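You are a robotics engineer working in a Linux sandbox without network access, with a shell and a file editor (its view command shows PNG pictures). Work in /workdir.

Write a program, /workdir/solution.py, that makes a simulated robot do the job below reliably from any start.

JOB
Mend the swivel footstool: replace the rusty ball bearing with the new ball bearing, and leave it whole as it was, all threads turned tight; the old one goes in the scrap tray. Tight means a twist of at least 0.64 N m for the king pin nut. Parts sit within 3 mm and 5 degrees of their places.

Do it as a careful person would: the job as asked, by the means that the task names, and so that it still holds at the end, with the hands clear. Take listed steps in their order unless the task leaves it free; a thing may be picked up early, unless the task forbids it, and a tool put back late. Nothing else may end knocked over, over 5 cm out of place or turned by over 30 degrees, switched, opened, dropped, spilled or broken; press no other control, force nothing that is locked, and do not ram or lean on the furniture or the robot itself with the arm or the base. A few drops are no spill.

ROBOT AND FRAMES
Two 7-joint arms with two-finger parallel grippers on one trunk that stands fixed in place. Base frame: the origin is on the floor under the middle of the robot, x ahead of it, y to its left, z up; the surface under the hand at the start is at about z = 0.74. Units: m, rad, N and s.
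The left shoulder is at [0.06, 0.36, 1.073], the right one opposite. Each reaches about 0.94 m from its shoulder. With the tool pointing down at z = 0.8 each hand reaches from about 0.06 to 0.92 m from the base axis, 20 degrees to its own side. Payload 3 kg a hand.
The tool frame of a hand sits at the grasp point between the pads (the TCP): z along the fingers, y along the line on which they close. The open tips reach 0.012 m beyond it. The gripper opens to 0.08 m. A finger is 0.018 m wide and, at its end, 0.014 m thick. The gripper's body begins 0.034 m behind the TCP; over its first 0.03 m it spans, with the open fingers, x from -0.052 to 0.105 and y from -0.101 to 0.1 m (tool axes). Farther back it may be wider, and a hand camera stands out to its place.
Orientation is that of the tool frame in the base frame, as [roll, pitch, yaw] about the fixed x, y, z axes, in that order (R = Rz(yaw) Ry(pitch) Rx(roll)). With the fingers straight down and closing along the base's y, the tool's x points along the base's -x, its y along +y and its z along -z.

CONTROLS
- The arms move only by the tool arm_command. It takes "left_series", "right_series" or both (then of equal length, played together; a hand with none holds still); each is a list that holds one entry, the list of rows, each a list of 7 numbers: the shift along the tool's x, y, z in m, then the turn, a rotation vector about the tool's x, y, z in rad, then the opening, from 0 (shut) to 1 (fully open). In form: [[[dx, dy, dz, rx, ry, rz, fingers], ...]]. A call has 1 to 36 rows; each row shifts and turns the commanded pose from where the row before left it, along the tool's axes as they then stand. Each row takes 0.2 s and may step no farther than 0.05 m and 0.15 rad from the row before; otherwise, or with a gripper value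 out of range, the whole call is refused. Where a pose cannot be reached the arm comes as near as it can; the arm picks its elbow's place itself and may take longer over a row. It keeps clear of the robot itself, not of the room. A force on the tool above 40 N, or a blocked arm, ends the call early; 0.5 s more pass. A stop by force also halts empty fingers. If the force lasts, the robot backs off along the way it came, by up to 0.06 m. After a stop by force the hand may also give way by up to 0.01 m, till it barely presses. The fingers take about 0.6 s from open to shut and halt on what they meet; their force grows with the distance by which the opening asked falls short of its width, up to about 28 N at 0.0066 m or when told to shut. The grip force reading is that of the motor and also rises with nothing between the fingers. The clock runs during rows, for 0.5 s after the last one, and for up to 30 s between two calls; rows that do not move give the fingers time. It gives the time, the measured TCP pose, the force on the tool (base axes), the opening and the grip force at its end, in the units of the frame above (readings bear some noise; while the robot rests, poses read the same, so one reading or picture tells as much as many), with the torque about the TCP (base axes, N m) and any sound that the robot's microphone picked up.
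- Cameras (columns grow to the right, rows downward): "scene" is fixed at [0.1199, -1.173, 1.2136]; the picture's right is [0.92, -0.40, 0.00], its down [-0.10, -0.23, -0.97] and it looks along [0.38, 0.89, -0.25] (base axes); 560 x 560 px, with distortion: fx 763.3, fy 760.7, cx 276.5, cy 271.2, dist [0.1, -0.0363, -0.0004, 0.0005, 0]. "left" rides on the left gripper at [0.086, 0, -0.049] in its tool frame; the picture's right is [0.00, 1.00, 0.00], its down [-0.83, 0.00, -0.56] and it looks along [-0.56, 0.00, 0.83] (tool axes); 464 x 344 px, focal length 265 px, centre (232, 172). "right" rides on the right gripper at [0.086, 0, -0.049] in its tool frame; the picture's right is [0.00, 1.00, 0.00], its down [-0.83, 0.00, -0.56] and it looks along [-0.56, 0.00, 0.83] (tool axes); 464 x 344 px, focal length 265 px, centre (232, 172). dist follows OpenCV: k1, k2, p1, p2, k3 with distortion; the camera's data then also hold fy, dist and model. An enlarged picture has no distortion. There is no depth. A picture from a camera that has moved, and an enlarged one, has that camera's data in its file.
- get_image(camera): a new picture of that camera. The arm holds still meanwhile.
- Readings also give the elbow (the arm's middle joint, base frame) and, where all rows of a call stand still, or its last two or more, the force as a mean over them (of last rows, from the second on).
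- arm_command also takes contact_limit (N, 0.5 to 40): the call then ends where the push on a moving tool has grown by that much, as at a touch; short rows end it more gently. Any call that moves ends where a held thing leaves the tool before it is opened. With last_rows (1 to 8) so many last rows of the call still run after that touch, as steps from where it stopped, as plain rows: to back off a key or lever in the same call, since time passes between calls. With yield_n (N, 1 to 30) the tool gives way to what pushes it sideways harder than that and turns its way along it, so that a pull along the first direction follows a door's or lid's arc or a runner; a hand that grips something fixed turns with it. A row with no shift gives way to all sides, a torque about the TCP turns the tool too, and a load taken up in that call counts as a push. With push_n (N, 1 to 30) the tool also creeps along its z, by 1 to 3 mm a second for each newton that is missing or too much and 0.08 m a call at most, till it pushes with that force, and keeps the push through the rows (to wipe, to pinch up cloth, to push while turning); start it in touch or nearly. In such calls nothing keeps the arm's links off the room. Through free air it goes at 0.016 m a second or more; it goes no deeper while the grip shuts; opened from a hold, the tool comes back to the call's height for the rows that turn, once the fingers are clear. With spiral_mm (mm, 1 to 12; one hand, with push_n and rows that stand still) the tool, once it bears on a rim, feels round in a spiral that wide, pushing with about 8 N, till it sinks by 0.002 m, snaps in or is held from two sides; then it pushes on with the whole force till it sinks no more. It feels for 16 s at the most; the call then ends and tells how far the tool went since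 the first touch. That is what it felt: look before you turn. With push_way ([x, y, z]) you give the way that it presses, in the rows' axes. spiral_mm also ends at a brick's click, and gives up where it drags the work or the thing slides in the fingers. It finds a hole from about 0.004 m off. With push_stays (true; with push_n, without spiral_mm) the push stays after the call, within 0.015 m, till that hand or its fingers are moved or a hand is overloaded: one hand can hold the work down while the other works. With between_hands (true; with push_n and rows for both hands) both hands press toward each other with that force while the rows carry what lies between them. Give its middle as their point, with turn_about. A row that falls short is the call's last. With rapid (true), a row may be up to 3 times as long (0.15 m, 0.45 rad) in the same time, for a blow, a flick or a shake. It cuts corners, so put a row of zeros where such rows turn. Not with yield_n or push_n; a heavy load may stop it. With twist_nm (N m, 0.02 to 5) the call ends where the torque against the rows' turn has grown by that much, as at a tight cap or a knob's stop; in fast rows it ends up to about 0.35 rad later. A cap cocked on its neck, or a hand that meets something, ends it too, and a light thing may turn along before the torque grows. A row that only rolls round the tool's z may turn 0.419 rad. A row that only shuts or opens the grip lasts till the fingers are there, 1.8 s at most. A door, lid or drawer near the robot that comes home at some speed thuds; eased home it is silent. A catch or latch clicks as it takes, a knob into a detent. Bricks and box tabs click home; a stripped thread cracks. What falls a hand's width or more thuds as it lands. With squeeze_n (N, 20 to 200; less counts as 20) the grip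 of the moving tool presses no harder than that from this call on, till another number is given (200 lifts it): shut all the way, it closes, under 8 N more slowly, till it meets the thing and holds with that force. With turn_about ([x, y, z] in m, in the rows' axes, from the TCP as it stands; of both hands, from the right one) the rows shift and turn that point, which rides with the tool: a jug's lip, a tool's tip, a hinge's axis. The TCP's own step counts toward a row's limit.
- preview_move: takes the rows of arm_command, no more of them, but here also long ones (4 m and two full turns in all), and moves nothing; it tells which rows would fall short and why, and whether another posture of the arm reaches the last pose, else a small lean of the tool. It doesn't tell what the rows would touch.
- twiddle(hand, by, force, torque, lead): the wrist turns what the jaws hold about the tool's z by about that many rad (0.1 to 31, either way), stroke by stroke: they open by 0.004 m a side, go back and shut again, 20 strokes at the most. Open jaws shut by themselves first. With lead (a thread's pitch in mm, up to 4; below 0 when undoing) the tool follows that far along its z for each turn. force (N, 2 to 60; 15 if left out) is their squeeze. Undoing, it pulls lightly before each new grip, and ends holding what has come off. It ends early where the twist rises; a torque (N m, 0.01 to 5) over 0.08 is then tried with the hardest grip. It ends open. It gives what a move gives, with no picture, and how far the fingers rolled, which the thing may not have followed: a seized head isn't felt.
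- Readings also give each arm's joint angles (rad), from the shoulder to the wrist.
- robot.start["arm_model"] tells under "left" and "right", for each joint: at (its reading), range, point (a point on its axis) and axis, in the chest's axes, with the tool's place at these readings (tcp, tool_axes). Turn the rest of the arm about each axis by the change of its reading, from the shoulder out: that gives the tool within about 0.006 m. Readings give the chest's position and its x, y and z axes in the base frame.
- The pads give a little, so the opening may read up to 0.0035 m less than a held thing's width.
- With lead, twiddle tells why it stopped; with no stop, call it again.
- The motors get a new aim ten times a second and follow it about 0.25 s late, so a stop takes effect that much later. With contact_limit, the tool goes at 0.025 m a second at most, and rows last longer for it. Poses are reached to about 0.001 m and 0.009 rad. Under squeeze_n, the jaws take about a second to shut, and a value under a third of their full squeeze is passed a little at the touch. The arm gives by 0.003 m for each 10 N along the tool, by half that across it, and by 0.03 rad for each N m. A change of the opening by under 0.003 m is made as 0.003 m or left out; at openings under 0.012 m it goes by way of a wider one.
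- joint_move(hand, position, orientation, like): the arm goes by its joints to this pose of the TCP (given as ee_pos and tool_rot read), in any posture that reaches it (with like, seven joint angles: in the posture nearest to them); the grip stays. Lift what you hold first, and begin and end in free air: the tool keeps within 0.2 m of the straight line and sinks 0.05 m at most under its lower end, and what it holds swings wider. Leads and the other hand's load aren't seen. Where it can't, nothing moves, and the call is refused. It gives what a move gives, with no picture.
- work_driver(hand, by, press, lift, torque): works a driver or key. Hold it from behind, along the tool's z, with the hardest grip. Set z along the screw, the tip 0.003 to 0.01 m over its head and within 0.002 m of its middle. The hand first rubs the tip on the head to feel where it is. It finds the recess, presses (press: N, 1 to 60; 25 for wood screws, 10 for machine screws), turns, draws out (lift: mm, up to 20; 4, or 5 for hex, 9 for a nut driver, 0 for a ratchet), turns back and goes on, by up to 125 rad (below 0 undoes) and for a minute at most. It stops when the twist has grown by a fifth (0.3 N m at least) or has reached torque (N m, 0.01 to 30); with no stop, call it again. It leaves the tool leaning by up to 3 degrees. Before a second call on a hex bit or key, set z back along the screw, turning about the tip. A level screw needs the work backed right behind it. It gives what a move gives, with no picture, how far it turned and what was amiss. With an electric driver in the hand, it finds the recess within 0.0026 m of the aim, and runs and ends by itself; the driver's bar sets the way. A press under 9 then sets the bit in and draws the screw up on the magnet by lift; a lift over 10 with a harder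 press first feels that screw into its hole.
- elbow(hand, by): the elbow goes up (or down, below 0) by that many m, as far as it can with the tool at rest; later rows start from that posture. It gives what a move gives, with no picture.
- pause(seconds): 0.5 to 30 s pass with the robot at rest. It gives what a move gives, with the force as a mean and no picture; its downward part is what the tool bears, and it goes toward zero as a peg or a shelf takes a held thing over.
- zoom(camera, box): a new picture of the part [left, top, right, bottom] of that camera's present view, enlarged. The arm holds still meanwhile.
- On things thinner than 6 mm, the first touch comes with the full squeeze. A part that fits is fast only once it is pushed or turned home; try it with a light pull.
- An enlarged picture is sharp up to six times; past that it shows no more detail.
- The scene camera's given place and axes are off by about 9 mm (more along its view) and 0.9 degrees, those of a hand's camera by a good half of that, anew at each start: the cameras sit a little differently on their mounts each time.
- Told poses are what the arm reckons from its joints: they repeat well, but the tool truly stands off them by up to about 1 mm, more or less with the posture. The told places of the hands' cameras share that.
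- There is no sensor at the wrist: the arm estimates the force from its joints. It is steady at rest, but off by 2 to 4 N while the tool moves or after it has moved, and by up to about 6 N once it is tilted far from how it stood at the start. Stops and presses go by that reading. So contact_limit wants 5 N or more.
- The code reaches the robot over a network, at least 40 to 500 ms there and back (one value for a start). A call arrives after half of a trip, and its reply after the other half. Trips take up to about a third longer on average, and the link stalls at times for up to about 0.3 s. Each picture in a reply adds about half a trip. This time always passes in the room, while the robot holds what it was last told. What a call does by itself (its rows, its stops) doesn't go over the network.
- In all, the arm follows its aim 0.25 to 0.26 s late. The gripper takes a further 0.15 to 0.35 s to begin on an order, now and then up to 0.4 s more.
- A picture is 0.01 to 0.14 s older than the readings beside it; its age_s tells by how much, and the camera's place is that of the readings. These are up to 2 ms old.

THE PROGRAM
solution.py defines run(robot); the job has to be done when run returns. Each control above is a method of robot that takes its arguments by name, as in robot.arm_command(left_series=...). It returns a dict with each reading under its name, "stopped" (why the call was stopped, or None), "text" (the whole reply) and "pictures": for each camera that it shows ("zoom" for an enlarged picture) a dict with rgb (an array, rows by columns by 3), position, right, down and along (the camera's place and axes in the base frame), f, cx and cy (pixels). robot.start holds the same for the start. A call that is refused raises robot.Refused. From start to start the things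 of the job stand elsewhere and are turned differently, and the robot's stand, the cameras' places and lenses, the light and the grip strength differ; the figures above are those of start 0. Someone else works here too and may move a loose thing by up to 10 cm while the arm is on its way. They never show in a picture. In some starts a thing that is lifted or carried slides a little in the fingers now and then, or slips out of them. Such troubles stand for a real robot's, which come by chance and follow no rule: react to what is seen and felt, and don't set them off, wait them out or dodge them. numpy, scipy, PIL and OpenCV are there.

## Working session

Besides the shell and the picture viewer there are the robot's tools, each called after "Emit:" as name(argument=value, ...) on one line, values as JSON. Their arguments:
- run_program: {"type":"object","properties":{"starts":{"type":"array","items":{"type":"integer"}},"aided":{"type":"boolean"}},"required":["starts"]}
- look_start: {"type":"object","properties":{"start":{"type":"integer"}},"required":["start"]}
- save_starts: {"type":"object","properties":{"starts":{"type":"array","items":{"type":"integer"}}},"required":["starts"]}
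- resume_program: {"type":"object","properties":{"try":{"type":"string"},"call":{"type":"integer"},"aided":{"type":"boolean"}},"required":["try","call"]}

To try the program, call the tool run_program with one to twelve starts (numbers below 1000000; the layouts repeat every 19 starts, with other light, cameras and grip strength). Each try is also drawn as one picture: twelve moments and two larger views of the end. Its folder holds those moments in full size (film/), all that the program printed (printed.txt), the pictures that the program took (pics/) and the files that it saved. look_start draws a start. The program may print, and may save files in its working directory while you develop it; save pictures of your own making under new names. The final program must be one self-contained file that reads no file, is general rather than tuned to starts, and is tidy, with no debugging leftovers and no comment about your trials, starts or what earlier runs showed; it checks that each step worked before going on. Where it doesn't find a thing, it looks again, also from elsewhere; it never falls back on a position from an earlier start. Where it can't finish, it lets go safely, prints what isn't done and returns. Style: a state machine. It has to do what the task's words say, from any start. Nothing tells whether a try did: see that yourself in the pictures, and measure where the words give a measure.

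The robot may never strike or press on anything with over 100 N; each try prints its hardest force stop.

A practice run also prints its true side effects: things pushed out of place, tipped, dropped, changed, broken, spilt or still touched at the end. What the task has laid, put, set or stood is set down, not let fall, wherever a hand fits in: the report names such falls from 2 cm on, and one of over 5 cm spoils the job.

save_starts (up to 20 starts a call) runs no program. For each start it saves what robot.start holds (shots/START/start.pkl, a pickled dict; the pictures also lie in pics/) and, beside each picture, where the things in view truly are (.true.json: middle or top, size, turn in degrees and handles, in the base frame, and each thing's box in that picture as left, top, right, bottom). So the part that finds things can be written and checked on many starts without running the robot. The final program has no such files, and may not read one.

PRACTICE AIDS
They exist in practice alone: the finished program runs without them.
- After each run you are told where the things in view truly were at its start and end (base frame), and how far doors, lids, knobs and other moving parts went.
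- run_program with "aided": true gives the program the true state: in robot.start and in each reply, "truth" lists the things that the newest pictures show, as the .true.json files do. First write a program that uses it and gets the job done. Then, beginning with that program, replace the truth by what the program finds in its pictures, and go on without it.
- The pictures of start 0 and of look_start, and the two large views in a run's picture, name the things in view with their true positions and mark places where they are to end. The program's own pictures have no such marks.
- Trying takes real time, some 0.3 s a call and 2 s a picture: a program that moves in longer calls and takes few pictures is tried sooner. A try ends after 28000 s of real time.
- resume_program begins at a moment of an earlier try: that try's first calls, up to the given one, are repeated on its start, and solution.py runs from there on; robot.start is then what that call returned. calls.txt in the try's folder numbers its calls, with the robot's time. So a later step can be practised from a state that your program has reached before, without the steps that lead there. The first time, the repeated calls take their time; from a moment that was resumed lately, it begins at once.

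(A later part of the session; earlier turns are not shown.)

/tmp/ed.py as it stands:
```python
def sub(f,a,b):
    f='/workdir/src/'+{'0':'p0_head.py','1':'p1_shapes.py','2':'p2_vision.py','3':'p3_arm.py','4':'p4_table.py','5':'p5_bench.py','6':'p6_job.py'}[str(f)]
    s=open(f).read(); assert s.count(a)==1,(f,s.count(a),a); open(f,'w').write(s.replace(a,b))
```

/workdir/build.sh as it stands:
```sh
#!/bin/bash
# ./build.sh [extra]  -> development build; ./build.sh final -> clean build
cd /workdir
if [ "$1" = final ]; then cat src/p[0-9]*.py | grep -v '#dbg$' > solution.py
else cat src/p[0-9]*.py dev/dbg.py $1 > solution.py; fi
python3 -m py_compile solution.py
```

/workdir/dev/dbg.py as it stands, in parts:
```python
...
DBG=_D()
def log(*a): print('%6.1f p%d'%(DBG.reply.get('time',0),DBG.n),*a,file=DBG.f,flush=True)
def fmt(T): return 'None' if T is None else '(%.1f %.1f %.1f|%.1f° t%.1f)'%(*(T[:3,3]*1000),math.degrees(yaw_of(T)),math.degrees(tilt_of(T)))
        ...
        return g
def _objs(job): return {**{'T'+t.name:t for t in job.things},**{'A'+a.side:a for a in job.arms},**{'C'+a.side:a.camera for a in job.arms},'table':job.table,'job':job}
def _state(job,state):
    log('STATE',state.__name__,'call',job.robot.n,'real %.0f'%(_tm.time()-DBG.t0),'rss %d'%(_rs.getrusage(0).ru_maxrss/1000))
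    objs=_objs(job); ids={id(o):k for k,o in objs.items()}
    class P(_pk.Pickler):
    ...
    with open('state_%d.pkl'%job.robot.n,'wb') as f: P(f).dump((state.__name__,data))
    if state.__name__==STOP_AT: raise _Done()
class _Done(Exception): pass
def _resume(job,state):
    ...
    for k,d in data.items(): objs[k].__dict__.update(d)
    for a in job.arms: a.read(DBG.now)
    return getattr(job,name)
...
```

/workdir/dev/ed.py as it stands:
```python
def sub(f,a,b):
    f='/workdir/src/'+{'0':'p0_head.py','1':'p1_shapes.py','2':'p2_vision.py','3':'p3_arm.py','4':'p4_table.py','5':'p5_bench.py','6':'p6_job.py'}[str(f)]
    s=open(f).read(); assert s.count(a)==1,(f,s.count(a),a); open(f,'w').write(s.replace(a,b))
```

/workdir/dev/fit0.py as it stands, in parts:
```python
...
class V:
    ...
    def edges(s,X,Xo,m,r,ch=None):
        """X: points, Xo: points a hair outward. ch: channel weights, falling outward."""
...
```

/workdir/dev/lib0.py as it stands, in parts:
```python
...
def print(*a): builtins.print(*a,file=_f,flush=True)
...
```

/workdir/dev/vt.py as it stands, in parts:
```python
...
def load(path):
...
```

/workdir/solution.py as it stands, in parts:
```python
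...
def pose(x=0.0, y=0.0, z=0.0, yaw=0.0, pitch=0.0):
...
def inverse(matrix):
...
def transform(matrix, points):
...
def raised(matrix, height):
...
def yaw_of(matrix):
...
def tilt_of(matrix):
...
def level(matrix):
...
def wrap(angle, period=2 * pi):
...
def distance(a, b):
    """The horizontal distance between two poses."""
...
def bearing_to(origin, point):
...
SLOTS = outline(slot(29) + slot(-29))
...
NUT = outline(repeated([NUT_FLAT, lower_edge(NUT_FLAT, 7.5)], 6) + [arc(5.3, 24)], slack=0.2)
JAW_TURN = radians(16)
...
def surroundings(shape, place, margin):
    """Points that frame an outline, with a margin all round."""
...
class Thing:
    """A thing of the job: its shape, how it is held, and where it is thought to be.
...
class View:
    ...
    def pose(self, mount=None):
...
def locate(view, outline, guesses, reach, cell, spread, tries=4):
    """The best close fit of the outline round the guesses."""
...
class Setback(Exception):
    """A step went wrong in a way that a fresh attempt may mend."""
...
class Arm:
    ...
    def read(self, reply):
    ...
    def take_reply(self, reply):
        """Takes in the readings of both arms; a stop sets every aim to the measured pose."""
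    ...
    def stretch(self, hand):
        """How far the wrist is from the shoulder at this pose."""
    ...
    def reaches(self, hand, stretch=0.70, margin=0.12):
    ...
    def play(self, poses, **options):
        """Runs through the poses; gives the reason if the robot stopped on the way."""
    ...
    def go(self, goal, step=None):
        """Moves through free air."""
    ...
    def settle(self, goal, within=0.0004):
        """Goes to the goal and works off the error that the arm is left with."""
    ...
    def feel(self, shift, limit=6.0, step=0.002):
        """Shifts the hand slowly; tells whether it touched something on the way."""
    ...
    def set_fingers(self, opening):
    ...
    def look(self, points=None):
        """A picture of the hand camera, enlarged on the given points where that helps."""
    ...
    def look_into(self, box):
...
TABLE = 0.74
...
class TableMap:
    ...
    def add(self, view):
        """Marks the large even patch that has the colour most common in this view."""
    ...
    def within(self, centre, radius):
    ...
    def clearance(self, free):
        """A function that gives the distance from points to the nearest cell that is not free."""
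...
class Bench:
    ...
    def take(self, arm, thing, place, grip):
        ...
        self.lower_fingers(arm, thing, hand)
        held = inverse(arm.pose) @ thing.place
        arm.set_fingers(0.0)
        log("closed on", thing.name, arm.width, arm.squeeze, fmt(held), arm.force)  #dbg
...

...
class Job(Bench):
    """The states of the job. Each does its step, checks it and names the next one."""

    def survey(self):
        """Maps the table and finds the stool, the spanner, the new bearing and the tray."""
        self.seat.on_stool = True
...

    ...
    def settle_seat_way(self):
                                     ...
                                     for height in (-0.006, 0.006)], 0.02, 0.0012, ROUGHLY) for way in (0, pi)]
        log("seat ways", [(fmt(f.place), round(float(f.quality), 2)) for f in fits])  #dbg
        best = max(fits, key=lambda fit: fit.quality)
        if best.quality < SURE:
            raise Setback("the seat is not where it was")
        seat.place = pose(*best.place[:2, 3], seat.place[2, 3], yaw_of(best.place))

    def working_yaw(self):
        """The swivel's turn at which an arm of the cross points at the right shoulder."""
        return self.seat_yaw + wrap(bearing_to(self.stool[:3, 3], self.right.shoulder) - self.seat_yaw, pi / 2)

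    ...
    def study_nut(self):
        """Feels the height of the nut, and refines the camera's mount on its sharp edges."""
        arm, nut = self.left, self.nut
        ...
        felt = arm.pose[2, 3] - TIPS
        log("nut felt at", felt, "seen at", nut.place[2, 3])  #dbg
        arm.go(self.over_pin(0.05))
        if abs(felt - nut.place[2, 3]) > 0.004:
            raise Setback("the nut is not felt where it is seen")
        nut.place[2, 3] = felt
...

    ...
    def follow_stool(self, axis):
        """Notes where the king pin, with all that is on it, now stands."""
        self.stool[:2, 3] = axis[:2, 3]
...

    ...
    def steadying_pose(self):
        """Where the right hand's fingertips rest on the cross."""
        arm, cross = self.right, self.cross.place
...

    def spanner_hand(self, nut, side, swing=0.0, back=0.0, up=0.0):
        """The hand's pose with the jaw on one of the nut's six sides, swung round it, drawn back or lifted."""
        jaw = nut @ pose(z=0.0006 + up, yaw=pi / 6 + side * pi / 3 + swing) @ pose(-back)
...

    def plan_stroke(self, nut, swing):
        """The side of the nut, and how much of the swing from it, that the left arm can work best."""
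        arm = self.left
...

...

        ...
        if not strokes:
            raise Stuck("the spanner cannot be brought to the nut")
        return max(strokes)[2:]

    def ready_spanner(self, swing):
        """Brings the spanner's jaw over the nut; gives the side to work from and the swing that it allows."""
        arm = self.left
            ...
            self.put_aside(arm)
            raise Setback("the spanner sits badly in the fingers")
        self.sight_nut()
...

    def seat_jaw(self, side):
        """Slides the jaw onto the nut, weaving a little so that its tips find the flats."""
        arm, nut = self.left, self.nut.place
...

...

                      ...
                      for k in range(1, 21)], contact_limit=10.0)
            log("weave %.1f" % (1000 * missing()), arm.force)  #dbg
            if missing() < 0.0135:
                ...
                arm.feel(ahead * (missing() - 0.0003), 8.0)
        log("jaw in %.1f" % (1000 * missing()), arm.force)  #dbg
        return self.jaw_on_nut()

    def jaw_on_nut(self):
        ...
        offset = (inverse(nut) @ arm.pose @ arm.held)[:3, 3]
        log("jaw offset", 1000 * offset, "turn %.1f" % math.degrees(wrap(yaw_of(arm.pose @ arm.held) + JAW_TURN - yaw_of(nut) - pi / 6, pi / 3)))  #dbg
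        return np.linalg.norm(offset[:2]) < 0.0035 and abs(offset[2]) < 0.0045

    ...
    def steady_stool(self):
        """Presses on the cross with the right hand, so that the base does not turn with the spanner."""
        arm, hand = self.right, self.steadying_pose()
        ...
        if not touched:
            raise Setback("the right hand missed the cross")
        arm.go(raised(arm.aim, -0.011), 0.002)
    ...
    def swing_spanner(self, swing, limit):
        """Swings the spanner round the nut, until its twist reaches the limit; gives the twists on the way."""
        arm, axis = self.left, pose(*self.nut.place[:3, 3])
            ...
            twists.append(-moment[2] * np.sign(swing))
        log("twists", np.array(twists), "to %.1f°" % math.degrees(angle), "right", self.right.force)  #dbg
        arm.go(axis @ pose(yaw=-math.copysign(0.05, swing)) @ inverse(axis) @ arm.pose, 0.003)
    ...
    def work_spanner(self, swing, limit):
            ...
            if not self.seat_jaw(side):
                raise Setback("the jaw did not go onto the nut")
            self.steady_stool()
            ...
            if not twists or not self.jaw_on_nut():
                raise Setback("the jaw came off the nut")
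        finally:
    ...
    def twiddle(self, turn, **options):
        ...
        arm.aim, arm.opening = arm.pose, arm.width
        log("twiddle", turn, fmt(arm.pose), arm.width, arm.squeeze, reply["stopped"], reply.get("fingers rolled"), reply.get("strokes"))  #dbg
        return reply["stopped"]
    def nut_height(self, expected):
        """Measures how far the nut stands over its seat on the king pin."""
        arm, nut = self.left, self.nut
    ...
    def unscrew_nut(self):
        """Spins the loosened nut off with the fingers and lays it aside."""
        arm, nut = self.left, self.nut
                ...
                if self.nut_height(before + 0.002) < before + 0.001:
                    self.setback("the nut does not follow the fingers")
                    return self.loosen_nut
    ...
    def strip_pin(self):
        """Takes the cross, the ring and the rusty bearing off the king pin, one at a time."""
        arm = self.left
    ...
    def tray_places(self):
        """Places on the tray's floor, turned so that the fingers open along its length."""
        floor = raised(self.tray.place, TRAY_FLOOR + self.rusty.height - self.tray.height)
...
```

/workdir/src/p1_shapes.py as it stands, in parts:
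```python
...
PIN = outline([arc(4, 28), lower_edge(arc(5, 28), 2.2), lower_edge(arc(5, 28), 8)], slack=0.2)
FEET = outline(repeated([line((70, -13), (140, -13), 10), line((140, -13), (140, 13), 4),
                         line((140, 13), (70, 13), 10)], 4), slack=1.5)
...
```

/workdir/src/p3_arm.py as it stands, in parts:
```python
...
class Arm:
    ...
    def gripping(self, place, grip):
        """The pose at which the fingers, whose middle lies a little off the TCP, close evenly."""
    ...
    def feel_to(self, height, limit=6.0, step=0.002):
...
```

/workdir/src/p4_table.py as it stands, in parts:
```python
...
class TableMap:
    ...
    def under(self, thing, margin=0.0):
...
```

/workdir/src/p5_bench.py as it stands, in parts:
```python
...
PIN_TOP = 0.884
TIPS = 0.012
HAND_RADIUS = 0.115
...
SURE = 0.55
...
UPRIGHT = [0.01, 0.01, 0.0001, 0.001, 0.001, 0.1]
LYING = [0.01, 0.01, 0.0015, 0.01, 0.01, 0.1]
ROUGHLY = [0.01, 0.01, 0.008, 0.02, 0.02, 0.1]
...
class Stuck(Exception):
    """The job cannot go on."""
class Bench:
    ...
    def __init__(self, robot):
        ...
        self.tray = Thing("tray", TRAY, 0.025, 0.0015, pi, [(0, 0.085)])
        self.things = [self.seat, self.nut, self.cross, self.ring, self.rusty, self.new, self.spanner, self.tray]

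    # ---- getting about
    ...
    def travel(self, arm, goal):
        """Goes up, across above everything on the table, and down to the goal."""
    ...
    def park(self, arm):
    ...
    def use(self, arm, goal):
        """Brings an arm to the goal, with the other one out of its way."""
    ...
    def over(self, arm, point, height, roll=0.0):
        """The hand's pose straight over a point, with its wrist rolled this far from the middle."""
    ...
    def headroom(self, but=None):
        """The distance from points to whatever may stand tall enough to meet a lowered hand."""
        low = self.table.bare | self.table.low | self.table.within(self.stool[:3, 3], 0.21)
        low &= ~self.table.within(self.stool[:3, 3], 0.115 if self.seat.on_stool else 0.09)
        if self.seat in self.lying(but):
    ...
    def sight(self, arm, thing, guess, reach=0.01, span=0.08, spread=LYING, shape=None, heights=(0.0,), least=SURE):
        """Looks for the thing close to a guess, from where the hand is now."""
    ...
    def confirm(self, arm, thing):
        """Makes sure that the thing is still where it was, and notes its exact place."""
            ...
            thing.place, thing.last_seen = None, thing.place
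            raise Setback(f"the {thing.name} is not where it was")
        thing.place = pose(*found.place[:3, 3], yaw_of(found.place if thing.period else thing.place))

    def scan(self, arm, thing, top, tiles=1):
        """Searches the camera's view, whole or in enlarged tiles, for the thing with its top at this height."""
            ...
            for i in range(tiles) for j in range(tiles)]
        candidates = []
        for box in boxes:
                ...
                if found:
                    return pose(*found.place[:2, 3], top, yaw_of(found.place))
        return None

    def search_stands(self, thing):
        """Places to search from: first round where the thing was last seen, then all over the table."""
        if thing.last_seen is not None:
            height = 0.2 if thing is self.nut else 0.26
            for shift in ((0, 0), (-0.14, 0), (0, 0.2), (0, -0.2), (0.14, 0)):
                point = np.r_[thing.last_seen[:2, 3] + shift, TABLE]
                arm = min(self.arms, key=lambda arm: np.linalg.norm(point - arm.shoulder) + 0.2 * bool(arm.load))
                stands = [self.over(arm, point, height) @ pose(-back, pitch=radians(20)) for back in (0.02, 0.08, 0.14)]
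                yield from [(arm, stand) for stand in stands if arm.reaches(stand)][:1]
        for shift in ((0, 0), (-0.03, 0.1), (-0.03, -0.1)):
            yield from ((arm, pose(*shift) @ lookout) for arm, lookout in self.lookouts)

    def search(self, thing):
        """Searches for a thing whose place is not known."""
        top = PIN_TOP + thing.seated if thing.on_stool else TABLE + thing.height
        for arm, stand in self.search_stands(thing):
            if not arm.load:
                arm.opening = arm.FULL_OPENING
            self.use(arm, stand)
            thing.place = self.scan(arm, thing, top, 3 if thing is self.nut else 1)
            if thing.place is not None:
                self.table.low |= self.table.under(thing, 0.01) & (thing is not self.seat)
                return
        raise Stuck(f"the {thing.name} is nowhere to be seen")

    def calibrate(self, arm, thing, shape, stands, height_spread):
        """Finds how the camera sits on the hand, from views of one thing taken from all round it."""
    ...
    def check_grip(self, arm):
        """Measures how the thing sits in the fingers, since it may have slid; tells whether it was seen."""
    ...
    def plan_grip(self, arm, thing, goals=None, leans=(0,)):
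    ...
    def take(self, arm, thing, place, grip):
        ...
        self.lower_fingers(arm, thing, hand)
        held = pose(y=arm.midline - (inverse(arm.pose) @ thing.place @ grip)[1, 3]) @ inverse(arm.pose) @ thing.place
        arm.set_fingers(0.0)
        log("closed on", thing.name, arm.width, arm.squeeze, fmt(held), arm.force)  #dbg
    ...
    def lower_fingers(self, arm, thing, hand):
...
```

```bash
cd /workdir; python3 - <<'E'
exec(open('/workdir/dev/ed.py').read())
sub(5,'''        held = pose(y=arm.midline - (inverse(arm.pose) @ thing.place @ grip)[1, 3]) @ inverse(arm.pose) @ thing.place
''','''        held = inverse(arm.pose) @ thing.place
''')
sub(5,'''        self.things = [self.seat, self.nut, self.cross, self.ring, self.rusty, self.new, self.spanner, self.tray]
''','''        self.pin = Thing("king pin", PIN, 0.0, 0.0003, 0, [], seated=0.0)
        self.base = Thing("base", FEET, 0.03, 0.002, pi / 2, [(0, 0.21)])
        self.things = [self.seat, self.nut, self.cross, self.ring, self.rusty, self.new, self.spanner, self.tray,
                       self.pin]
''')
sub(5,'''        low = self.table.bare | self.table.low | self.table.within(self.stool[:3, 3], 0.21)
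''','''        low = self.table.bare | self.table.low
''')
s=open('/workdir/src/p5_bench.py').read()
a=s.index('    def search_stands'); b=s.index('    def calibrate(')
s=s[:a]+'''    def search_stands(self, thing):
        """Places to search from: first round where the thing was last seen, then all over the table."""
        if thing.last_seen is not None:
            room = self.table.clearance(self.table.bare | self.table.low)
            for shift in ((0, 0), (-0.14, 0), (0, 0.2), (0, -0.2), (0.14, 0)):
                target = np.r_[thing.last_seen[:2, 3] + shift, 1.03]
                arm = min(self.arms, key=lambda arm: np.linalg.norm(target - arm.shoulder) + 0.2 * bool(arm.load))
                for point in np.linspace(target, (0.5, 0.1, 1.03), 10):
                    stand = self.over(arm, point, 0.0) @ pose(pitch=radians(24))
                    if room(point) > HAND_RADIUS and arm.reaches(stand):
                        yield arm, stand
                        break
        for shift in ((0, 0), (-0.03, 0.1), (-0.03, -0.1)):
            yield from ((arm, pose(*shift) @ lookout) for arm, lookout in self.lookouts)

    def search(self, thing):
        """Searches for a thing whose place is not known."""
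        for arm, stand in self.search_stands(thing):
            if not arm.load:
                arm.opening = arm.FULL_OPENING
            self.use(arm, stand)
            if self.scan(arm, thing):
                return
        raise Stuck(f"the {thing.name} is nowhere to be seen")

'''+s[b:]
a=s.index('    def scan('); b=s.index('        candidates = []')
s=s[:a]+'''    def scan(self, arm, thing):
        """Searches the camera's whole view for the thing, in enlarged tiles if it is small."""
        top = PIN_TOP + thing.seated if thing.on_stool else TABLE + thing.height
        width, height = arm.camera.size
        boxes = [None] if thing.cell > 0.0005 else [
            [int(value / 4) for value in (i * width, j * height, (i + 2) * width, (j + 2) * height)]
            for i in range(3) for j in range(3)]
'''+s[b:]
s=s.replace('''                    return pose(*found.place[:2, 3], top, yaw_of(found.place))
        return None
''','''                    thing.place = pose(*found.place[:2, 3], top, yaw_of(found.place))
                    self.table.low |= self.table.under(thing, 0.09 if thing.on_stool else 0.01)
                    return True
        return False
''')
s=s.replace('Thing("king pin", PIN, 0.0, 0.0003, 0, [], seated=0.0)','Thing("king pin", PIN, 0.0, 0.0003, 0, [(0, 0.12)], seated=0.0)').replace('pi / 2, [(0, 0.21)])','pi / 2, [(0, 0.14)])')
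open('/workdir/src/p5_bench.py','w').write(s)
E
cat > src/p6_job.py <<'E'
# ---------------------------------------------------------------- the job

PITCH = 0.0015
PRESS_RADIUS = 0.08
TRAY_FLOOR = 0.004
TIGHT = 1.05


class Job(Bench):
    """The states of the job. Each does its step, checks it and names the next one."""

    def __init__(self, robot):
        super().__init__(robot)
        self.interrupted = None
        self.setbacks = 0
        self.seat_yaw = self.seat_on_base = None
        self.nut_tight = False

    # ---- the stool

    def over_pin(self, height, roll=0.0):
        return self.over(self.left, self.stool[:3, 3], height, roll)

    def seat_of(self, thing, yaw=0.0):
        """The pose of a part in its place on the stool."""
        return pose(*self.stool[:2, 3], self.stool[2, 3] + thing.seated, yaw)

    def is_seated(self, thing):
        return thing.on_stool and abs(thing.place[2, 3] - self.seat_of(thing)[2, 3]) < 0.0022

    def follow_stool(self, axis):
        """Notes where the king pin, with all that is on it, now stands."""
        self.stool[:2, 3] = axis[:2, 3]
        for thing in self.things:
            if thing.on_stool and thing.place is not None:
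                thing.place[:2, 3] = axis[:2, 3]

    def sight_axis(self, thing, height=0.0, spread=UPRIGHT, heights=(0.0,)):
        """Finds the king pin, or the nut at about this height on it, from where the left hand is."""
        guess = raised(self.seat_of(thing), height)
        for reach in (0.004, 0.02):
            found = self.sight(self.left, thing, guess, reach, None, spread, None, heights)
            if found:
                thing.place = level(found.place)
                self.follow_stool(thing.place)
                return thing.place
        thing.place, thing.last_seen = None, guess
        raise Setback(f"the {thing.name} is not where it was")

    def sight_cross(self):
        arm, cross = self.left, self.cross
        self.use(arm, self.over_pin(0.1))
        guess = self.seat_of(cross, yaw_of(cross.place))
        found = self.sight(arm, cross, guess, 0.006, 0.1) or self.sight(arm, cross, guess, 0.03, pi / 4)
        if not found:
            cross.place, cross.last_seen = None, guess
            raise Setback("the cross is not where it was")
        cross.place = level(found.place)

    def base_yaw(self):
        """How the base's feet are turned, taken within an eighth of a turn of how the seat stood."""
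        arm = self.left
        guess = pose(*self.stool[:2, 3], TABLE + self.base.height, self.seat_yaw)
        for roll in (0.0, -1.0):
            self.use(arm, self.over_pin(0.15, roll) @ pose(-0.04))
            found = self.sight(arm, self.base, guess, 0.004, pi / 4, least=0.3)
            if found:
                return yaw_of(found.place)
        raise Setback("the base's feet are not to be seen")

    def working_yaw(self):
        """The swivel's turn at which an arm of the cross points at the right shoulder."""
        return self.seat_yaw + wrap(bearing_to(self.stool[:3, 3], self.right.shoulder) - self.seat_yaw, pi / 2)

    # ---- states: taking stock

    def survey(self):
        """Maps the table and finds the stool, the spanner, the new bearing and the tray."""
        self.seat.on_stool = True
        for arm, lookout in self.lookouts:
            self.use(arm, lookout)
            for opening in (0.0, arm.FULL_OPENING):
                arm.set_fingers(opening)
                self.table.add(arm.look())
            if lookout[0, 3] > 0.6:
                for thing in [self.seat] if arm is self.left else [self.spanner, self.new, self.tray]:
                    if thing.place is None:
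                        self.scan(arm, thing)
        for thing in (self.seat, self.new, self.spanner, self.tray):
            if thing.place is None:
                self.search(thing)
        return self.study_seat

    def study_seat(self):
        """Tells the seat's two ends apart by the corners of its slots, and calibrates the left camera on them."""
        seat, arm = self.seat, self.left
        self.use(arm, self.over(arm, seat.place[:3, 3], 0.17) @ pose(-0.02))
        view = arm.look(surroundings(SLOTS, seat.place, 0.02))
        fits = [locate(view, SLOTS, [seat.place @ pose(z=height, yaw=way + turn) for turn in (-0.08, 0, 0.08)
                                     for height in (-0.006, 0.006)], 0.02, 0.0012, ROUGHLY) for way in (0, pi)]
        log("seat ways", [(fmt(f.place), round(float(f.quality), 2)) for f in fits])  #dbg
        best = max(fits, key=lambda fit: fit.quality)
        if best.quality < SURE:
            seat.place, seat.last_seen = None, seat.place
            raise Setback("the seat is not where it was")
        seat.place = pose(*best.place[:2, 3], seat.place[2, 3], yaw_of(best.place))
        self.calibrate(arm, seat, SLOTS, [(0, -0.02, 0.17), (-70, 0.0, 0.08), (-150, 0.0, 0.08),
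                                          (-100, -0.02, 0.17), (20, 0.0, 0.08), (95, 0.0, 0.08)], 0.0005)
        self.stool = raised(seat.place, -seat.seated)
        self.seat_yaw = yaw_of(seat.place)
        return self.lift_seat

    # ---- states: taking the stool apart

    def lift_seat(self):
        """Swivels the seat so that the cross will be at hand, lifts it off and lays it aside."""
        seat, arm = self.seat, self.left
        if seat.on_stool and not arm.load:
            swivelled = self.seat_of(seat, self.working_yaw())
            self.fetch(arm, seat, [swivelled], lift=False)
            arm.go(swivelled @ inverse(self.seat_of(seat, yaw_of(seat.place))) @ arm.aim)
            seat.place = level(arm.pose @ arm.held)
        if seat.on_stool:
            self.lift(arm)
        if arm.load:
            self.put_aside(arm)
        for thing in (self.nut, self.cross, self.ring, self.rusty, self.pin):
            thing.on_stool, thing.place = True, self.seat_of(thing, self.working_yaw())
        return self.study_nut

    def study_nut(self):
        """Feels the height of the nut, and refines the camera's mount on its sharp edges."""
        arm, nut = self.left, self.nut
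        self.seat_on_base = self.seat_yaw - self.base_yaw()
        arm.opening = 0.006
        self.use(arm, self.over_pin(0.05))
        self.sight_axis(nut, 0.0, LYING, (-0.002, 0.0, 0.002))
        arm.go(self.over_pin(TIPS + 0.008))
        touched = arm.feel((0, 0, -0.016), 6.0, 0.0015)
        felt = arm.pose[2, 3] - TIPS
        log("nut felt at", felt, "seen at", nut.place[2, 3])  #dbg
        arm.go(self.over_pin(0.05))
        if not touched or abs(felt - nut.place[2, 3]) > 0.004:
            raise Setback("the nut is not felt where it is seen")
        nut.place[2, 3] = felt
        arm.opening = 0.05
        self.calibrate(arm, nut, NUT, [(0, 0.0, 0.03), (-90, 0.0, 0.03), (-180, 0.0, 0.03), (-150, 0.055, 0.03),
                                       (-60, 0.0, 0.13), (30, 0.055, 0.03), (90, 0.0, 0.03)], 0.0001)
        self.stool[2, 3] = nut.place[2, 3]
        self.follow_stool(nut.place)
        return self.loosen_nut

    def loosen_nut(self):
        """Works the spanner until the nut turns freely."""
        twists = self.work_spanner(radians(45), 3.0)
        if np.mean(twists[-2:]) > 0.35:
            self.count_setback("the nut is still tight", 0.3)
            return self.loosen_nut
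        return self.unscrew_nut

    def unscrew_nut(self):
        """Spins the loosened nut off with the fingers and lays it aside."""
        arm, nut = self.left, self.nut
        if arm.load is self.spanner:
            self.put_aside(arm)
        if nut.on_stool and not arm.load:
            before = self.fingers_round_nut(0.003)
            self.twiddle(-8.0 if before < 0.001 else -16.0)
            if arm.squeeze < 5 or abs(arm.width - nut.width) > 0.004:
                arm.go(raised(arm.aim, 0.02), 0.005)
                if self.nut_height(before + 0.002) > before + 0.001:
                    return self.unscrew_nut
                self.count_setback("the nut does not follow the fingers")
                return self.loosen_nut if before < 0.001 else self.unscrew_nut
            arm.load, arm.opening = nut, 0.0
            arm.held = arm.taken = pose(y=arm.midline) @ inverse(nut.grips[0])
        if nut.on_stool:
            self.lift(arm)
        if arm.load:
            self.put_aside(arm)
        return self.strip_pin

    def strip_pin(self):
        """Takes the cross, the ring and the rusty bearing off the king pin, one at a time."""
        arm = self.left
        if not arm.load:
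            thing = next((thing for thing in (self.cross, self.ring, self.rusty) if thing.on_stool), None)
            if thing is None:
                return self.scrap_bearing
            self.fetch(arm, thing)
        if arm.load is self.rusty:
            return self.scrap_bearing
        self.put_aside(arm)
        return self.strip_pin

    def tray_places(self):
        """Places on the tray's floor, turned so that the fingers open along its length."""
        floor = raised(self.tray.place, TRAY_FLOOR + self.rusty.height - self.tray.height)
        return [floor @ pose(yaw=way + turn) for turn in (0, -0.3, 0.3) for way in (-pi / 2, pi / 2)]

    def is_scrapped(self):
        rusty, tray = self.rusty, self.tray
        return (rusty.place is not None and tray.place is not None and not rusty.on_stool
                and (np.abs(inverse(tray.place) @ rusty.place)[:2, 3] < (0.036, 0.026)).all())

    def scrap_bearing(self):
        """Lays the rusty bearing in the scrap tray."""
        if self.is_scrapped():
            return self.stack_pin
        arm, place = self.carrier(self.rusty, self.tray_places())
        self.fetch(arm, self.rusty)
        self.use(arm, raised(place @ inverse(arm.held), 0.13))
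        self.confirm(arm, self.tray)
        self.set_down(*self.carrier(self.rusty, self.tray_places()))
        return self.scrap_bearing

    # ---- states: putting it together

    def stack_pin(self):
        """Puts the new bearing, the ring and the cross on the king pin, one at a time."""
        arm = self.left
        thing = next((thing for thing in (self.new, self.ring, self.cross) if not self.is_seated(thing)), None)
        if thing is None:
            return self.start_nut
        if thing is self.cross:
            yaw = yaw_of(thing.home)
            self.fetch(arm, thing, [self.seat_of(thing, yaw)])
        else:
            self.fetch(arm, thing)
            yaw = yaw_of(self.over_pin(0.0) @ arm.held)
        self.line_up(yaw)
        self.lower_into_place(self.seat_of(thing, yaw), thing.height - thing.seated)
        self.release(arm)
        thing.on_stool = True
        self.confirm(arm, thing)
        if not self.is_seated(thing):
            raise Setback(f"the {thing.name} does not sit in its place")
        return self.stack_pin

    def line_up(self, yaw):
        """Brings the part in hand over the king pin, and looks at both."""
        arm = self.left
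        self.use(arm, pose(*self.stool[:2, 3], self.stool[2, 3] + 0.06, yaw) @ inverse(arm.held))
        if not self.check_grip(arm) or tilt_of(arm.held) > radians(8):
            self.put_aside(arm)
            raise Setback("the part sits badly in the fingers")
        self.sight_axis(self.pin)

    def lower_into_place(self, place, depth):
        """Lowers the part in hand by this depth, over the king pin or into the cross's holes."""
        arm = self.left
        hand = place @ inverse(arm.held)
        arm.go(raised(hand, depth + 0.01))
        arm.settle(raised(hand, depth + 0.003))
        for attempt in range(5):
            if attempt in (2, 3):
                arm.play([arm.aim] * 2, push_n=8.0, spiral_mm=2.0 * attempt - 1)
                arm.aim = arm.pose
                log("spiral", fmt(arm.pose), DBG.reply["stopped"])  #dbg
            touched = arm.feel_to(hand[2, 3] - 0.007, 8.0)
            log("inserted", touched, np.round(1000 * (arm.pose - hand)[:3, 3], 1), arm.force)  #dbg
            if touched and arm.pose[2, 3] < hand[2, 3] + 0.0015:
                return
        arm.go(raised(arm.aim, hand[2, 3] + depth + 0.01 - arm.pose[2, 3]), 0.004)
        raise Setback(f"the {arm.load.name} does not go into its place")

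    def start_nut(self):
        """Sets the nut on the king pin and turns it until the thread holds it."""
        arm, nut = self.left, self.nut
        if nut.on_stool:
            return self.run_nut_down
        self.fetch(arm, nut)
        yaw = yaw_of(self.over_pin(0.0, radians(105)) @ arm.held)
        self.line_up(yaw)
        hand = raised(self.seat_of(nut, yaw), nut.height) @ inverse(arm.held)
        arm.go(raised(hand, 0.01))
        arm.settle(raised(hand, 0.003))
        touched = arm.feel_to(hand[2, 3] - 0.007)
        log("nut on pin", touched, np.round(1000 * (arm.pose - hand)[:3, 3], 1), arm.force)  #dbg
        arm.look_into([172, 254, 292, 344])  #dbg
        start = arm.aim @ arm.held
        for part in np.split(np.linspace(0, radians(300), 40), 5):
            arm.play([raised(start @ pose(yaw=-angle), -0.002 - PITCH * angle / (2 * pi)) @ inverse(arm.held)
                      for angle in part])
            log("turned", fmt(arm.pose @ arm.held), arm.force, arm.torque)  #dbg
        arm.look_into([172, 254, 292, 344])  #dbg
        arm.go(raised(arm.pose, 0.0))
        before = arm.pose
        held = arm.feel((0, 0, 0.005), 6.0, 0.001)
        log("pull", held, fmt(before), fmt(arm.pose), arm.force)  #dbg
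        if not held:
            arm.go(raised(arm.aim, 0.02))
            raise Setback("the thread has not taken the nut")
        self.release(arm)
        nut.on_stool = True
        return self.run_nut_down

    def run_nut_down(self):
        """Spins the nut down with the fingers until it sits."""
        arm, nut = self.left, self.nut
        before = self.fingers_round_nut(0.0)
        stopped = self.twiddle(min(16.0, 2 * pi * max(before, 0.0) / PITCH + 2.0), torque=0.15)
        arm.go(raised(arm.aim, 0.02), 0.005)
        after = self.nut_height(max(0.0, before - 0.003))
        if stopped and after < 0.001:
            return self.tighten_nut
        if after > before - 0.0005:
            self.count_setback("the nut does not go down")
        return self.run_nut_down

    def tighten_nut(self):
        """Works the spanner until the twist is well over what is asked."""
        twists = self.work_spanner(radians(-50), TIGHT)
        if twists[-1] < TIGHT:
            self.count_setback("the nut is not yet tight", 0.3)
            return self.tighten_nut
        self.nut_tight = True
        return self.return_spanner

    def return_spanner(self):
        spanner = self.spanner
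        if spanner.place is not None and distance(spanner.place, spanner.home) < 0.025 and abs(
                wrap(yaw_of(spanner.place) - yaw_of(spanner.home))) < radians(12):
            return self.fit_seat
        home = pose(*spanner.home[:2, 3], TABLE + spanner.height, yaw_of(spanner.home))
        arm, place = self.carrier(spanner, [home])
        self.fetch(arm, spanner, [place])
        self.set_down(arm, place)
        return self.return_spanner

    def fit_seat(self):
        """Lowers the seat's pegs into the cross, and swivels it back to how it stood."""
        arm, seat = self.left, self.seat
        if self.is_seated(seat) and arm.load is None:
            return self.swivel_seat
        if arm.load is None and not seat.on_stool:
            self.seat_yaw = self.base_yaw() + self.seat_on_base
            self.sight_cross()
        yaw = self.seat_yaw + wrap(yaw_of(self.cross.place) - self.seat_yaw, pi / 2)
        place = raised(self.cross.place, seat.seated - self.cross.seated)
        place = pose(*place[:2, 3], self.seat_of(seat)[2, 3], yaw)
        self.fetch(arm, seat, [place, self.seat_of(seat, self.seat_yaw)])
        self.use(arm, raised(place @ inverse(arm.held), 0.04))
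        self.check_grip(arm)
        try:
            self.lower_into_place(place, 0.012)
        except Lost:
            raise
        except Setback:
            self.put_aside(arm)
            raise
        seat.place, seat.on_stool = level(arm.pose @ arm.held), True
        return self.swivel_seat

    def swivel_seat(self):
        arm, seat = self.left, self.seat
        turned = self.seat_of(seat, self.seat_yaw)
        if arm.load or abs(wrap(yaw_of(seat.place) - self.seat_yaw)) > radians(2.5):
            self.fetch(arm, seat, [turned], lift=False)
            turn = turned @ inverse(self.seat_of(seat, yaw_of(seat.place)))
            arm.go(turn @ arm.aim)
            self.release(arm)
            self.confirm(arm, seat)
            return self.fit_seat
        return self.finish

    def finish(self):
        for arm in self.arms:
            self.park(arm)
        print("The footstool is mended.")
        return None

    # ---- the spanner

    def steadying_pose(self):
        """Where the right hand's fingertips rest on the cross."""
        arm, cross = self.right, self.cross.place
        toward = bearing_to(cross[:3, 3], arm.shoulder)
        way = toward + wrap(yaw_of(cross) - toward, pi / 2)
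        point = transform(pose(*cross[:3, 3], way), (PRESS_RADIUS, 0, 0.015))
        hands = [self.over(arm, point, 0.0) @ pose(pitch=-radians(lean)) for lean in (38, 45, 52)]
        return next((hand for hand in hands if arm.stretch(hand) < 0.69), hands[-1])

    def spanner_hand(self, side, swing=0.0, back=0.0, up=0.0):
        """The hand's pose with the jaw on one of the nut's six sides, swung round it, drawn back or lifted."""
        jaw = self.nut.place @ pose(z=up, yaw=pi / 6 + side * pi / 3 + swing) @ pose(-back)
        return jaw @ pose(yaw=-JAW_TURN) @ pose(pitch=radians(1.5)) @ inverse(self.left.held)

    def plan_stroke(self, swing):
        """The side of the nut, and how much of the swing from it, that the left arm can work best."""
        arm, nut = self.left, self.nut.place[:3, 3]
        steadied = bearing_to(nut, self.right.shoulder)

        def possible(side, angle):
            hands = [self.spanner_hand(side, angle, back) for back in (0.0, 0.024)]
            handle = wrap(bearing_to(nut, hands[0][:3, 3]) - steadied - pi)
            return -radians(65) < handle < radians(82) and all(arm.reaches(hand, 0.71, 0.06) for hand in hands)

        strokes = []
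        for side in range(6):
            angles = np.linspace(0, swing, 21)
            count = next((k for k, angle in enumerate(angles) if not possible(side, angle)), len(angles))
            if count > 5:
                middle = self.spanner_hand(side, angles[count - 1] / 2)
                strokes.append((count, -abs(arm.roll(middle) - radians(60)), side, angles[count - 1]))
        if not strokes:
            raise Stuck("the spanner cannot be brought to the nut")
        return max(strokes)[2:]

    def sight_nut(self):
        return self.sight_axis(self.nut, self.nut.place[2, 3] - self.stool[2, 3], LYING)

    def ready_spanner(self, swing):
        """Brings the spanner's jaw over the nut; gives the side to work from and the swing that it allows."""
        arm = self.left
        if arm.load is None:
            self.sight_cross()
        self.fetch(arm, self.spanner)
        self.use(arm, self.spanner_hand(self.plan_stroke(swing)[0], up=0.03))
        if not self.check_grip(arm) or tilt_of(arm.held) > radians(12):
            self.put_aside(arm)
            raise Setback("the spanner sits badly in the fingers")
        self.sight_nut()
        return self.plan_stroke(swing)

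    def seat_jaw(self, side):
        """Slides the jaw onto the nut, weaving a little so that its tips find the flats."""
        arm = self.left
        self.travel(arm, self.spanner_hand(side, 0, 0.024, 0.015))
        self.check_grip(arm)
        arm.settle(self.spanner_hand(side, 0, 0.024, 0.004), 0.001)
        arm.settle(self.spanner_hand(side, 0, 0.022), 0.0005)
        ahead = (self.spanner_hand(side) - self.spanner_hand(side, 0, 1.0))[:3, 3]
        across = np.cross([0, 0, 1], ahead)

        def missing():
            return (self.spanner_hand(side) - arm.pose)[:3, 3] @ ahead

        for sway in (0.0012, 0.002, 0.0025):
            start, rest = arm.aim, missing() - 0.011
            arm.play([pose(*(ahead * rest * k / 20 + across * sway * math.sin(k * pi / 2))) @ start
                      for k in range(1, 21)], contact_limit=10.0)
            log("weave %.1f" % (1000 * missing()), arm.force)  #dbg
            if missing() < 0.0135:
                break
            arm.settle(self.spanner_hand(side, 0, 0.021), 0.0005)
        for _ in range(2):
            if missing() > 0.0015:
                arm.feel(ahead * (missing() - 0.0003), 8.0)
        log("jaw in %.1f" % (1000 * missing()), arm.force)  #dbg

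    def jaw_on_nut(self):
        """Tells whether the picture shows the nut well inside the jaw, and square with it."""
        arm = self.left
        if not self.check_grip(arm):
            return False
        jaw = inverse(self.sight_nut()) @ arm.pose @ arm.held @ pose(yaw=JAW_TURN)
        log("jaw offset", 1000 * jaw[:3, 3], "turn %.1f" % math.degrees(wrap(yaw_of(jaw) - pi / 6, pi / 3)))  #dbg
        return (np.linalg.norm(jaw[:2, 3]) < 0.0035 and abs(jaw[2, 3]) < 0.005
                and abs(wrap(yaw_of(jaw) - pi / 6, pi / 3)) < radians(8))

    def draw_jaw(self):
        arm = self.left
        jaw = level(arm.pose @ arm.held) @ pose(yaw=JAW_TURN)
        arm.go(pose(*(-0.008 * jaw[:3, 0])) @ raised(arm.aim, 0.002), 0.003)
        arm.go(raised(arm.aim, 0.03), 0.005)

    def steady_stool(self):
        """Presses on the cross with the right hand, so that the base does not turn with the spanner."""
        arm, hand = self.right, self.steadying_pose()
        arm.opening = 0.005
        self.travel(arm, pose(*(-0.08 * level(hand)[:3, 0])) @ raised(hand, 0.07))
        arm.go(raised(hand, 0.008))
        for _ in range(2):
            touched = arm.feel_to(hand[2, 3] - 0.008)
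            if arm.pose[2, 3] < hand[2, 3] + 0.003:
                break
        log("steady", touched, fmt(arm.pose), fmt(hand), arm.stretch(hand))  #dbg
        if not touched:
            raise Setback("the right hand missed the cross")
        arm.go(raised(arm.aim, -0.011), 0.002)

    def leave_stool(self):
        arm = self.right
        if distance(arm.pose, self.stool) < 0.2:
            arm.go(raised(arm.pose, 0.01), 0.004)
            arm.go(pose(*(-0.08 * level(arm.aim)[:3, 0])) @ raised(arm.aim, 0.06))

    def swing_spanner(self, swing, limit):
        """Swings the spanner round the nut, until its twist reaches the limit; gives the twists on the way."""
        arm, axis = self.left, pose(*self.nut.place[:3, 3])
        start = arm.aim
        arm.play([start] * 2)
        force, torque, twists, angle = arm.force, arm.torque, [], 0.0
        while angle < abs(swing) and (not twists or twists[-1] < limit):
            angle = min(abs(swing), angle + (0.03 if twists and twists[-1] > limit - 0.4 else 0.06))
            if arm.play([axis @ pose(yaw=math.copysign(angle, swing)) @ inverse(axis) @ start]):
                break
            moment = arm.torque - torque + np.cross(arm.pose[:3, 3] - axis[:3, 3], arm.force - force)
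            twists.append(-moment[2] * np.sign(swing))
        log("twists", np.array(twists), "to %.1f°" % math.degrees(angle), "right", self.right.force)  #dbg
        arm.go(axis @ pose(yaw=-math.copysign(0.04 * max(twists[-1:] + [0.3]), swing)) @ inverse(axis) @ arm.pose, 0.003)
        return twists

    def work_spanner(self, swing, limit):
        """One stroke of the spanner on the steadied stool; gives the twists on its way."""
        side, allowed = self.ready_spanner(swing)
        try:
            self.seat_jaw(side)
            if not self.jaw_on_nut():
                raise Setback("the jaw did not go onto the nut")
            self.steady_stool()
            twists = self.swing_spanner(allowed, limit)
            if not twists or not self.jaw_on_nut():
                raise Setback("the jaw came off the nut")
        finally:
            self.leave_stool()
            if self.left.load:
                self.draw_jaw()
        return twists

    # ---- the nut between the fingers

    def twiddle(self, turn, **options):
        arm = self.left
        reply = self.robot.twiddle(hand=arm.side, by=turn, lead=math.copysign(PITCH * 1000, turn), force=20, **options)
        arm.take_reply(reply)
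        arm.aim, arm.opening = arm.pose, arm.width
        log("twiddle", turn, fmt(arm.pose), arm.width, arm.squeeze, reply["stopped"], reply.get("fingers rolled"), reply.get("strokes"))  #dbg
        return reply["stopped"]

    def nut_height(self, expected):
        """Measures how far the nut stands over its seat on the king pin."""
        arm, nut = self.left, self.nut
        arm.opening = nut.width + 0.012
        self.use(arm, self.over_pin(0.045))
        return self.sight_axis(nut, expected, LYING, np.arange(-0.004, 0.0041, 0.002))[2, 3] - self.stool[2, 3]

    def fingers_round_nut(self, deeper):
        """Lowers the open fingers round the nut, deeper if there is room; gives its height over its seat."""
        arm, nut = self.left, self.nut
        height = self.nut_height(nut.place[2, 3] - self.stool[2, 3])
        hand = raised(arm.gripping(*self.plan_grip(arm, nut)), -np.clip(height, 0.0, deeper))
        arm.settle(raised(hand, 0.013))
        self.lower_fingers(arm, nut, hand)
        return height

    # ---- states: when things go wrong

    def count_setback(self, reason, weight=1.0):
        log("SETBACK", reason)  #dbg
        self.setbacks += weight
        if self.setbacks > 12:
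            raise Stuck(reason)

    def recover(self):
        """Takes empty hands clear, finds what has gone missing, and goes back to the interrupted state."""
        for arm in self.arms:
            if not arm.load and arm.pose[2, 3] < 0.93:
                arm.set_fingers(max(arm.opening, arm.width + 0.012))
                arm.go(raised(arm.aim, 0.03), 0.008)
        for thing in self.things:
            if thing.place is None and thing.last_seen is not None and all(arm.load is not thing for arm in self.arms):
                if not self.lies_on_stool(thing):
                    self.search(thing)
                    if thing.on_stool and self.stool is not None:
                        self.follow_stool(thing.place)
        return self.interrupted

    def lies_on_stool(self, thing):
        """Looks whether a part that went missing over the stool has come to rest on it."""
        if self.stool is None or thing.seated is None or distance(thing.last_seen, self.stool) > 0.05:
            return False
        arm = self.left
        if not arm.load:
            arm.opening = arm.FULL_OPENING
        self.use(arm, self.over_pin(thing.seated + thing.standoff + 0.04))
        found = self.sight(arm, thing, self.seat_of(thing), 0.012, None, ROUGHLY, None, (0.0, 0.004, 0.008, 0.012))
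        if found and distance(found.place, self.stool) < 0.015:
            thing.place, thing.on_stool = level(found.place), True
        return thing.place is not None

    def give_up(self, reason):
        """Lays down what is in hand, takes the hands clear and tells what is not done."""
        for arm in self.arms:
            for step in (self.put_aside, self.park):
                try:
                    if arm.load or step == self.park:
                        step(arm)
                except (Setback, Stuck, self.robot.Refused):
                    pass
        steps = {"the rusty bearing is not in the tray": self.is_scrapped(),
                 "the new bearing is not in the stool": self.new.on_stool,
                 "the nut is not tightened": self.nut_tight,
                 "the seat is not back on": self.nut_tight and self.seat.on_stool}
        print(f"Stopped, since {reason}. Not done:", "; ".join(text for text, done in steps.items() if not done))


def run(robot):
    job = Job(robot)
    DBG.job = job  #dbg
    state = job.survey
    state = _resume(job, state)  #dbg
    try:
        while state:
            _state(job, state)  #dbg
            try:
                state = state()
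            except (Setback, robot.Refused) as setback:
                job.count_setback(setback)
                if state != job.recover:
                    job.interrupted, state = state, job.recover
    except Stuck as reason:
        log("STUCK", reason)  #dbg
        job.give_up(reason)
E
python3 - <<'E'
s=open('/workdir/dev/dbg.py').read()
s=s.replace("objs=_objs(job); ids=","objs=_objs(job); it=job.interrupted; job.interrupted=it and it.__name__; ids=")
s=s.replace("    if state.__name__==STOP_AT","    job.interrupted=it\n    if state.__name__==STOP_AT")
s=s.replace("    for a in job.arms: a.read(DBG.now)","    job.interrupted=job.interrupted and getattr(job,job.interrupted)\n    for a in job.arms: a.read(DBG.now)")
s=s.replace("for t in job.things}","for t in job.things+[job.base]}")
open('/workdir/dev/dbg.py','w').write(s)
E
./build.sh; python3 -m pyflakes solution.py 2>/dev/null | head
```

```text
(no output)
```

Emit:
run_program(starts=[3,5,14], aided=true)

```text
start 3: the program ran to its end; ended at 555 s after 235 calls; force stops 0; side effects: swivel nut is still touched; picture: runs/028_start3/film.png
truly, at the start (base frame, m): footstool base middle [0.606, 0.281, 0.812], turned -8.0 degrees; new ball bearing middle [0.717, 0.013, 0.745], turned -103.0 degrees; seat cross middle [0.606, 0.281, 0.871], turned -8.0 degrees; round wooden seat middle [0.606, 0.281, 0.886], turned -8.0 degrees; swivel scrap top [0.711, -0.14, 0.744], turned -92.0 degrees; spanner middle [0.587, -0.025, 0.745], turned -109.0 degrees; scrap tray middle [0.711, -0.14, 0.752], turned -92.0 degrees
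truly, at the end (base frame, m): footstool base middle [0.602, 0.29, 0.812], turned -2.0 degrees; new ball bearing middle [0.717, 0.013, 0.745], turned -103.0 degrees; bearing ring middle [0.601, 0.29, 0.862], turned -9.0 degrees; seat cross middle [0.602, 0.291, 0.871], turned -33.0 degrees; round wooden seat middle [0.552, 0.59, 0.763], turned 25.0 degrees; king pin nut middle [0.565, 0.29, 1.051], turned 71.0 degrees; swivel scrap top [0.711, -0.14, 0.744], turned -92.0 degrees; spanner middle [0.4, 0.356, 0.745], turned 94.0 degrees
Stopped, since the left arm fell short of its way. Not done: the rusty bearing is not in the tray; the new bearing is not in the stool; the nut is not tightened; the seat is not back on

start 5: the program ran to its end; ended at 425 s after 313 calls; force stops 0; side effects: none; picture: runs/028_start5/film.png
truly, at the start (base frame, m): footstool base middle [0.77, 0.299, 0.812], turned -82.0 degrees; new ball bearing middle [0.767, -0.019, 0.745], turned -123.0 degrees; bearing ring middle [0.77, 0.299, 0.862], turned -82.0 degrees; seat cross middle [0.77, 0.299, 0.871], turned -82.0 degrees; round wooden seat middle [0.77, 0.299, 0.886], turned -82.0 degrees; rusty ball bearing middle [0.77, 0.299, 0.853], turned -82.0 degrees; swivel scrap top [0.769, -0.163, 0.744], turned -115.0 degrees; spanner middle [0.618, -0.084, 0.745], turned -79.0 degrees
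truly, at the end (base frame, m): footstool base middle [0.753, 0.313, 0.812], turned -65.0 degrees; new ball bearing middle [0.767, -0.019, 0.745], turned -123.0 degrees; bearing ring middle [0.753, 0.313, 0.862], turned -57.0 degrees; seat cross middle [0.753, 0.313, 0.871], turned -31.0 degrees; round wooden seat middle [0.626, 0.562, 0.763], turned 20.0 degrees; king pin nut middle [0.753, 0.313, 0.88], turned -56.0 degrees; rusty ball bearing middle [0.753, 0.313, 0.853], turned -62.0 degrees; swivel scrap top [0.769, -0.163, 0.744], turned -115.0 degrees
Stopped, since the spanner is nowhere to be seen. Not done: the rusty bearing is not in the tray; the new bearing is not in the stool; the nut is not tightened; the seat is not back on

start 14: the program ran to its end; ended at 1070 s after 566 calls; force stops 1, the hardest at 40 N; side effects: none; picture: runs/028_start14/film.png
truly, at the start (base frame, m): footstool base middle [0.684, 0.153, 0.812], turned -62.0 degrees; new ball bearing middle [0.613, -0.14, 0.745], turned -52.0 degrees; seat cross middle [0.684, 0.153, 0.871], turned -62.0 degrees; round wooden seat middle [0.684, 0.153, 0.886], turned -62.0 degrees; swivel scrap top [0.692, -0.266, 0.744], turned -106.0 degrees; scrap tray middle [0.692, -0.266, 0.752], turned -106.0 degrees; spanner middle [0.528, -0.183, 0.745], turned -88.0 degrees; leaflet middle [0.896, -0.272, 0.873], turned -82.0 degrees
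truly, at the end (base frame, m): footstool base middle [0.677, 0.16, 0.812], turned -59.0 degrees; bearing ring middle [0.678, 0.16, 0.862], turned -66.0 degrees; seat cross middle [0.678, 0.16, 0.871], turned -58.0 degrees; round wooden seat middle [0.679, 0.161, 0.886], turned -58.0 degrees; king pin nut middle [0.677, 0.16, 0.88], turned 47.0 degrees; rusty ball bearing middle [0.692, -0.265, 0.749], turned -143.0 degrees; swivel scrap top [0.692, -0.266, 0.744], turned -106.0 degrees; spanner middle [0.529, -0.183, 0.745], turned -88.0 degrees
The footstool is mended.
```

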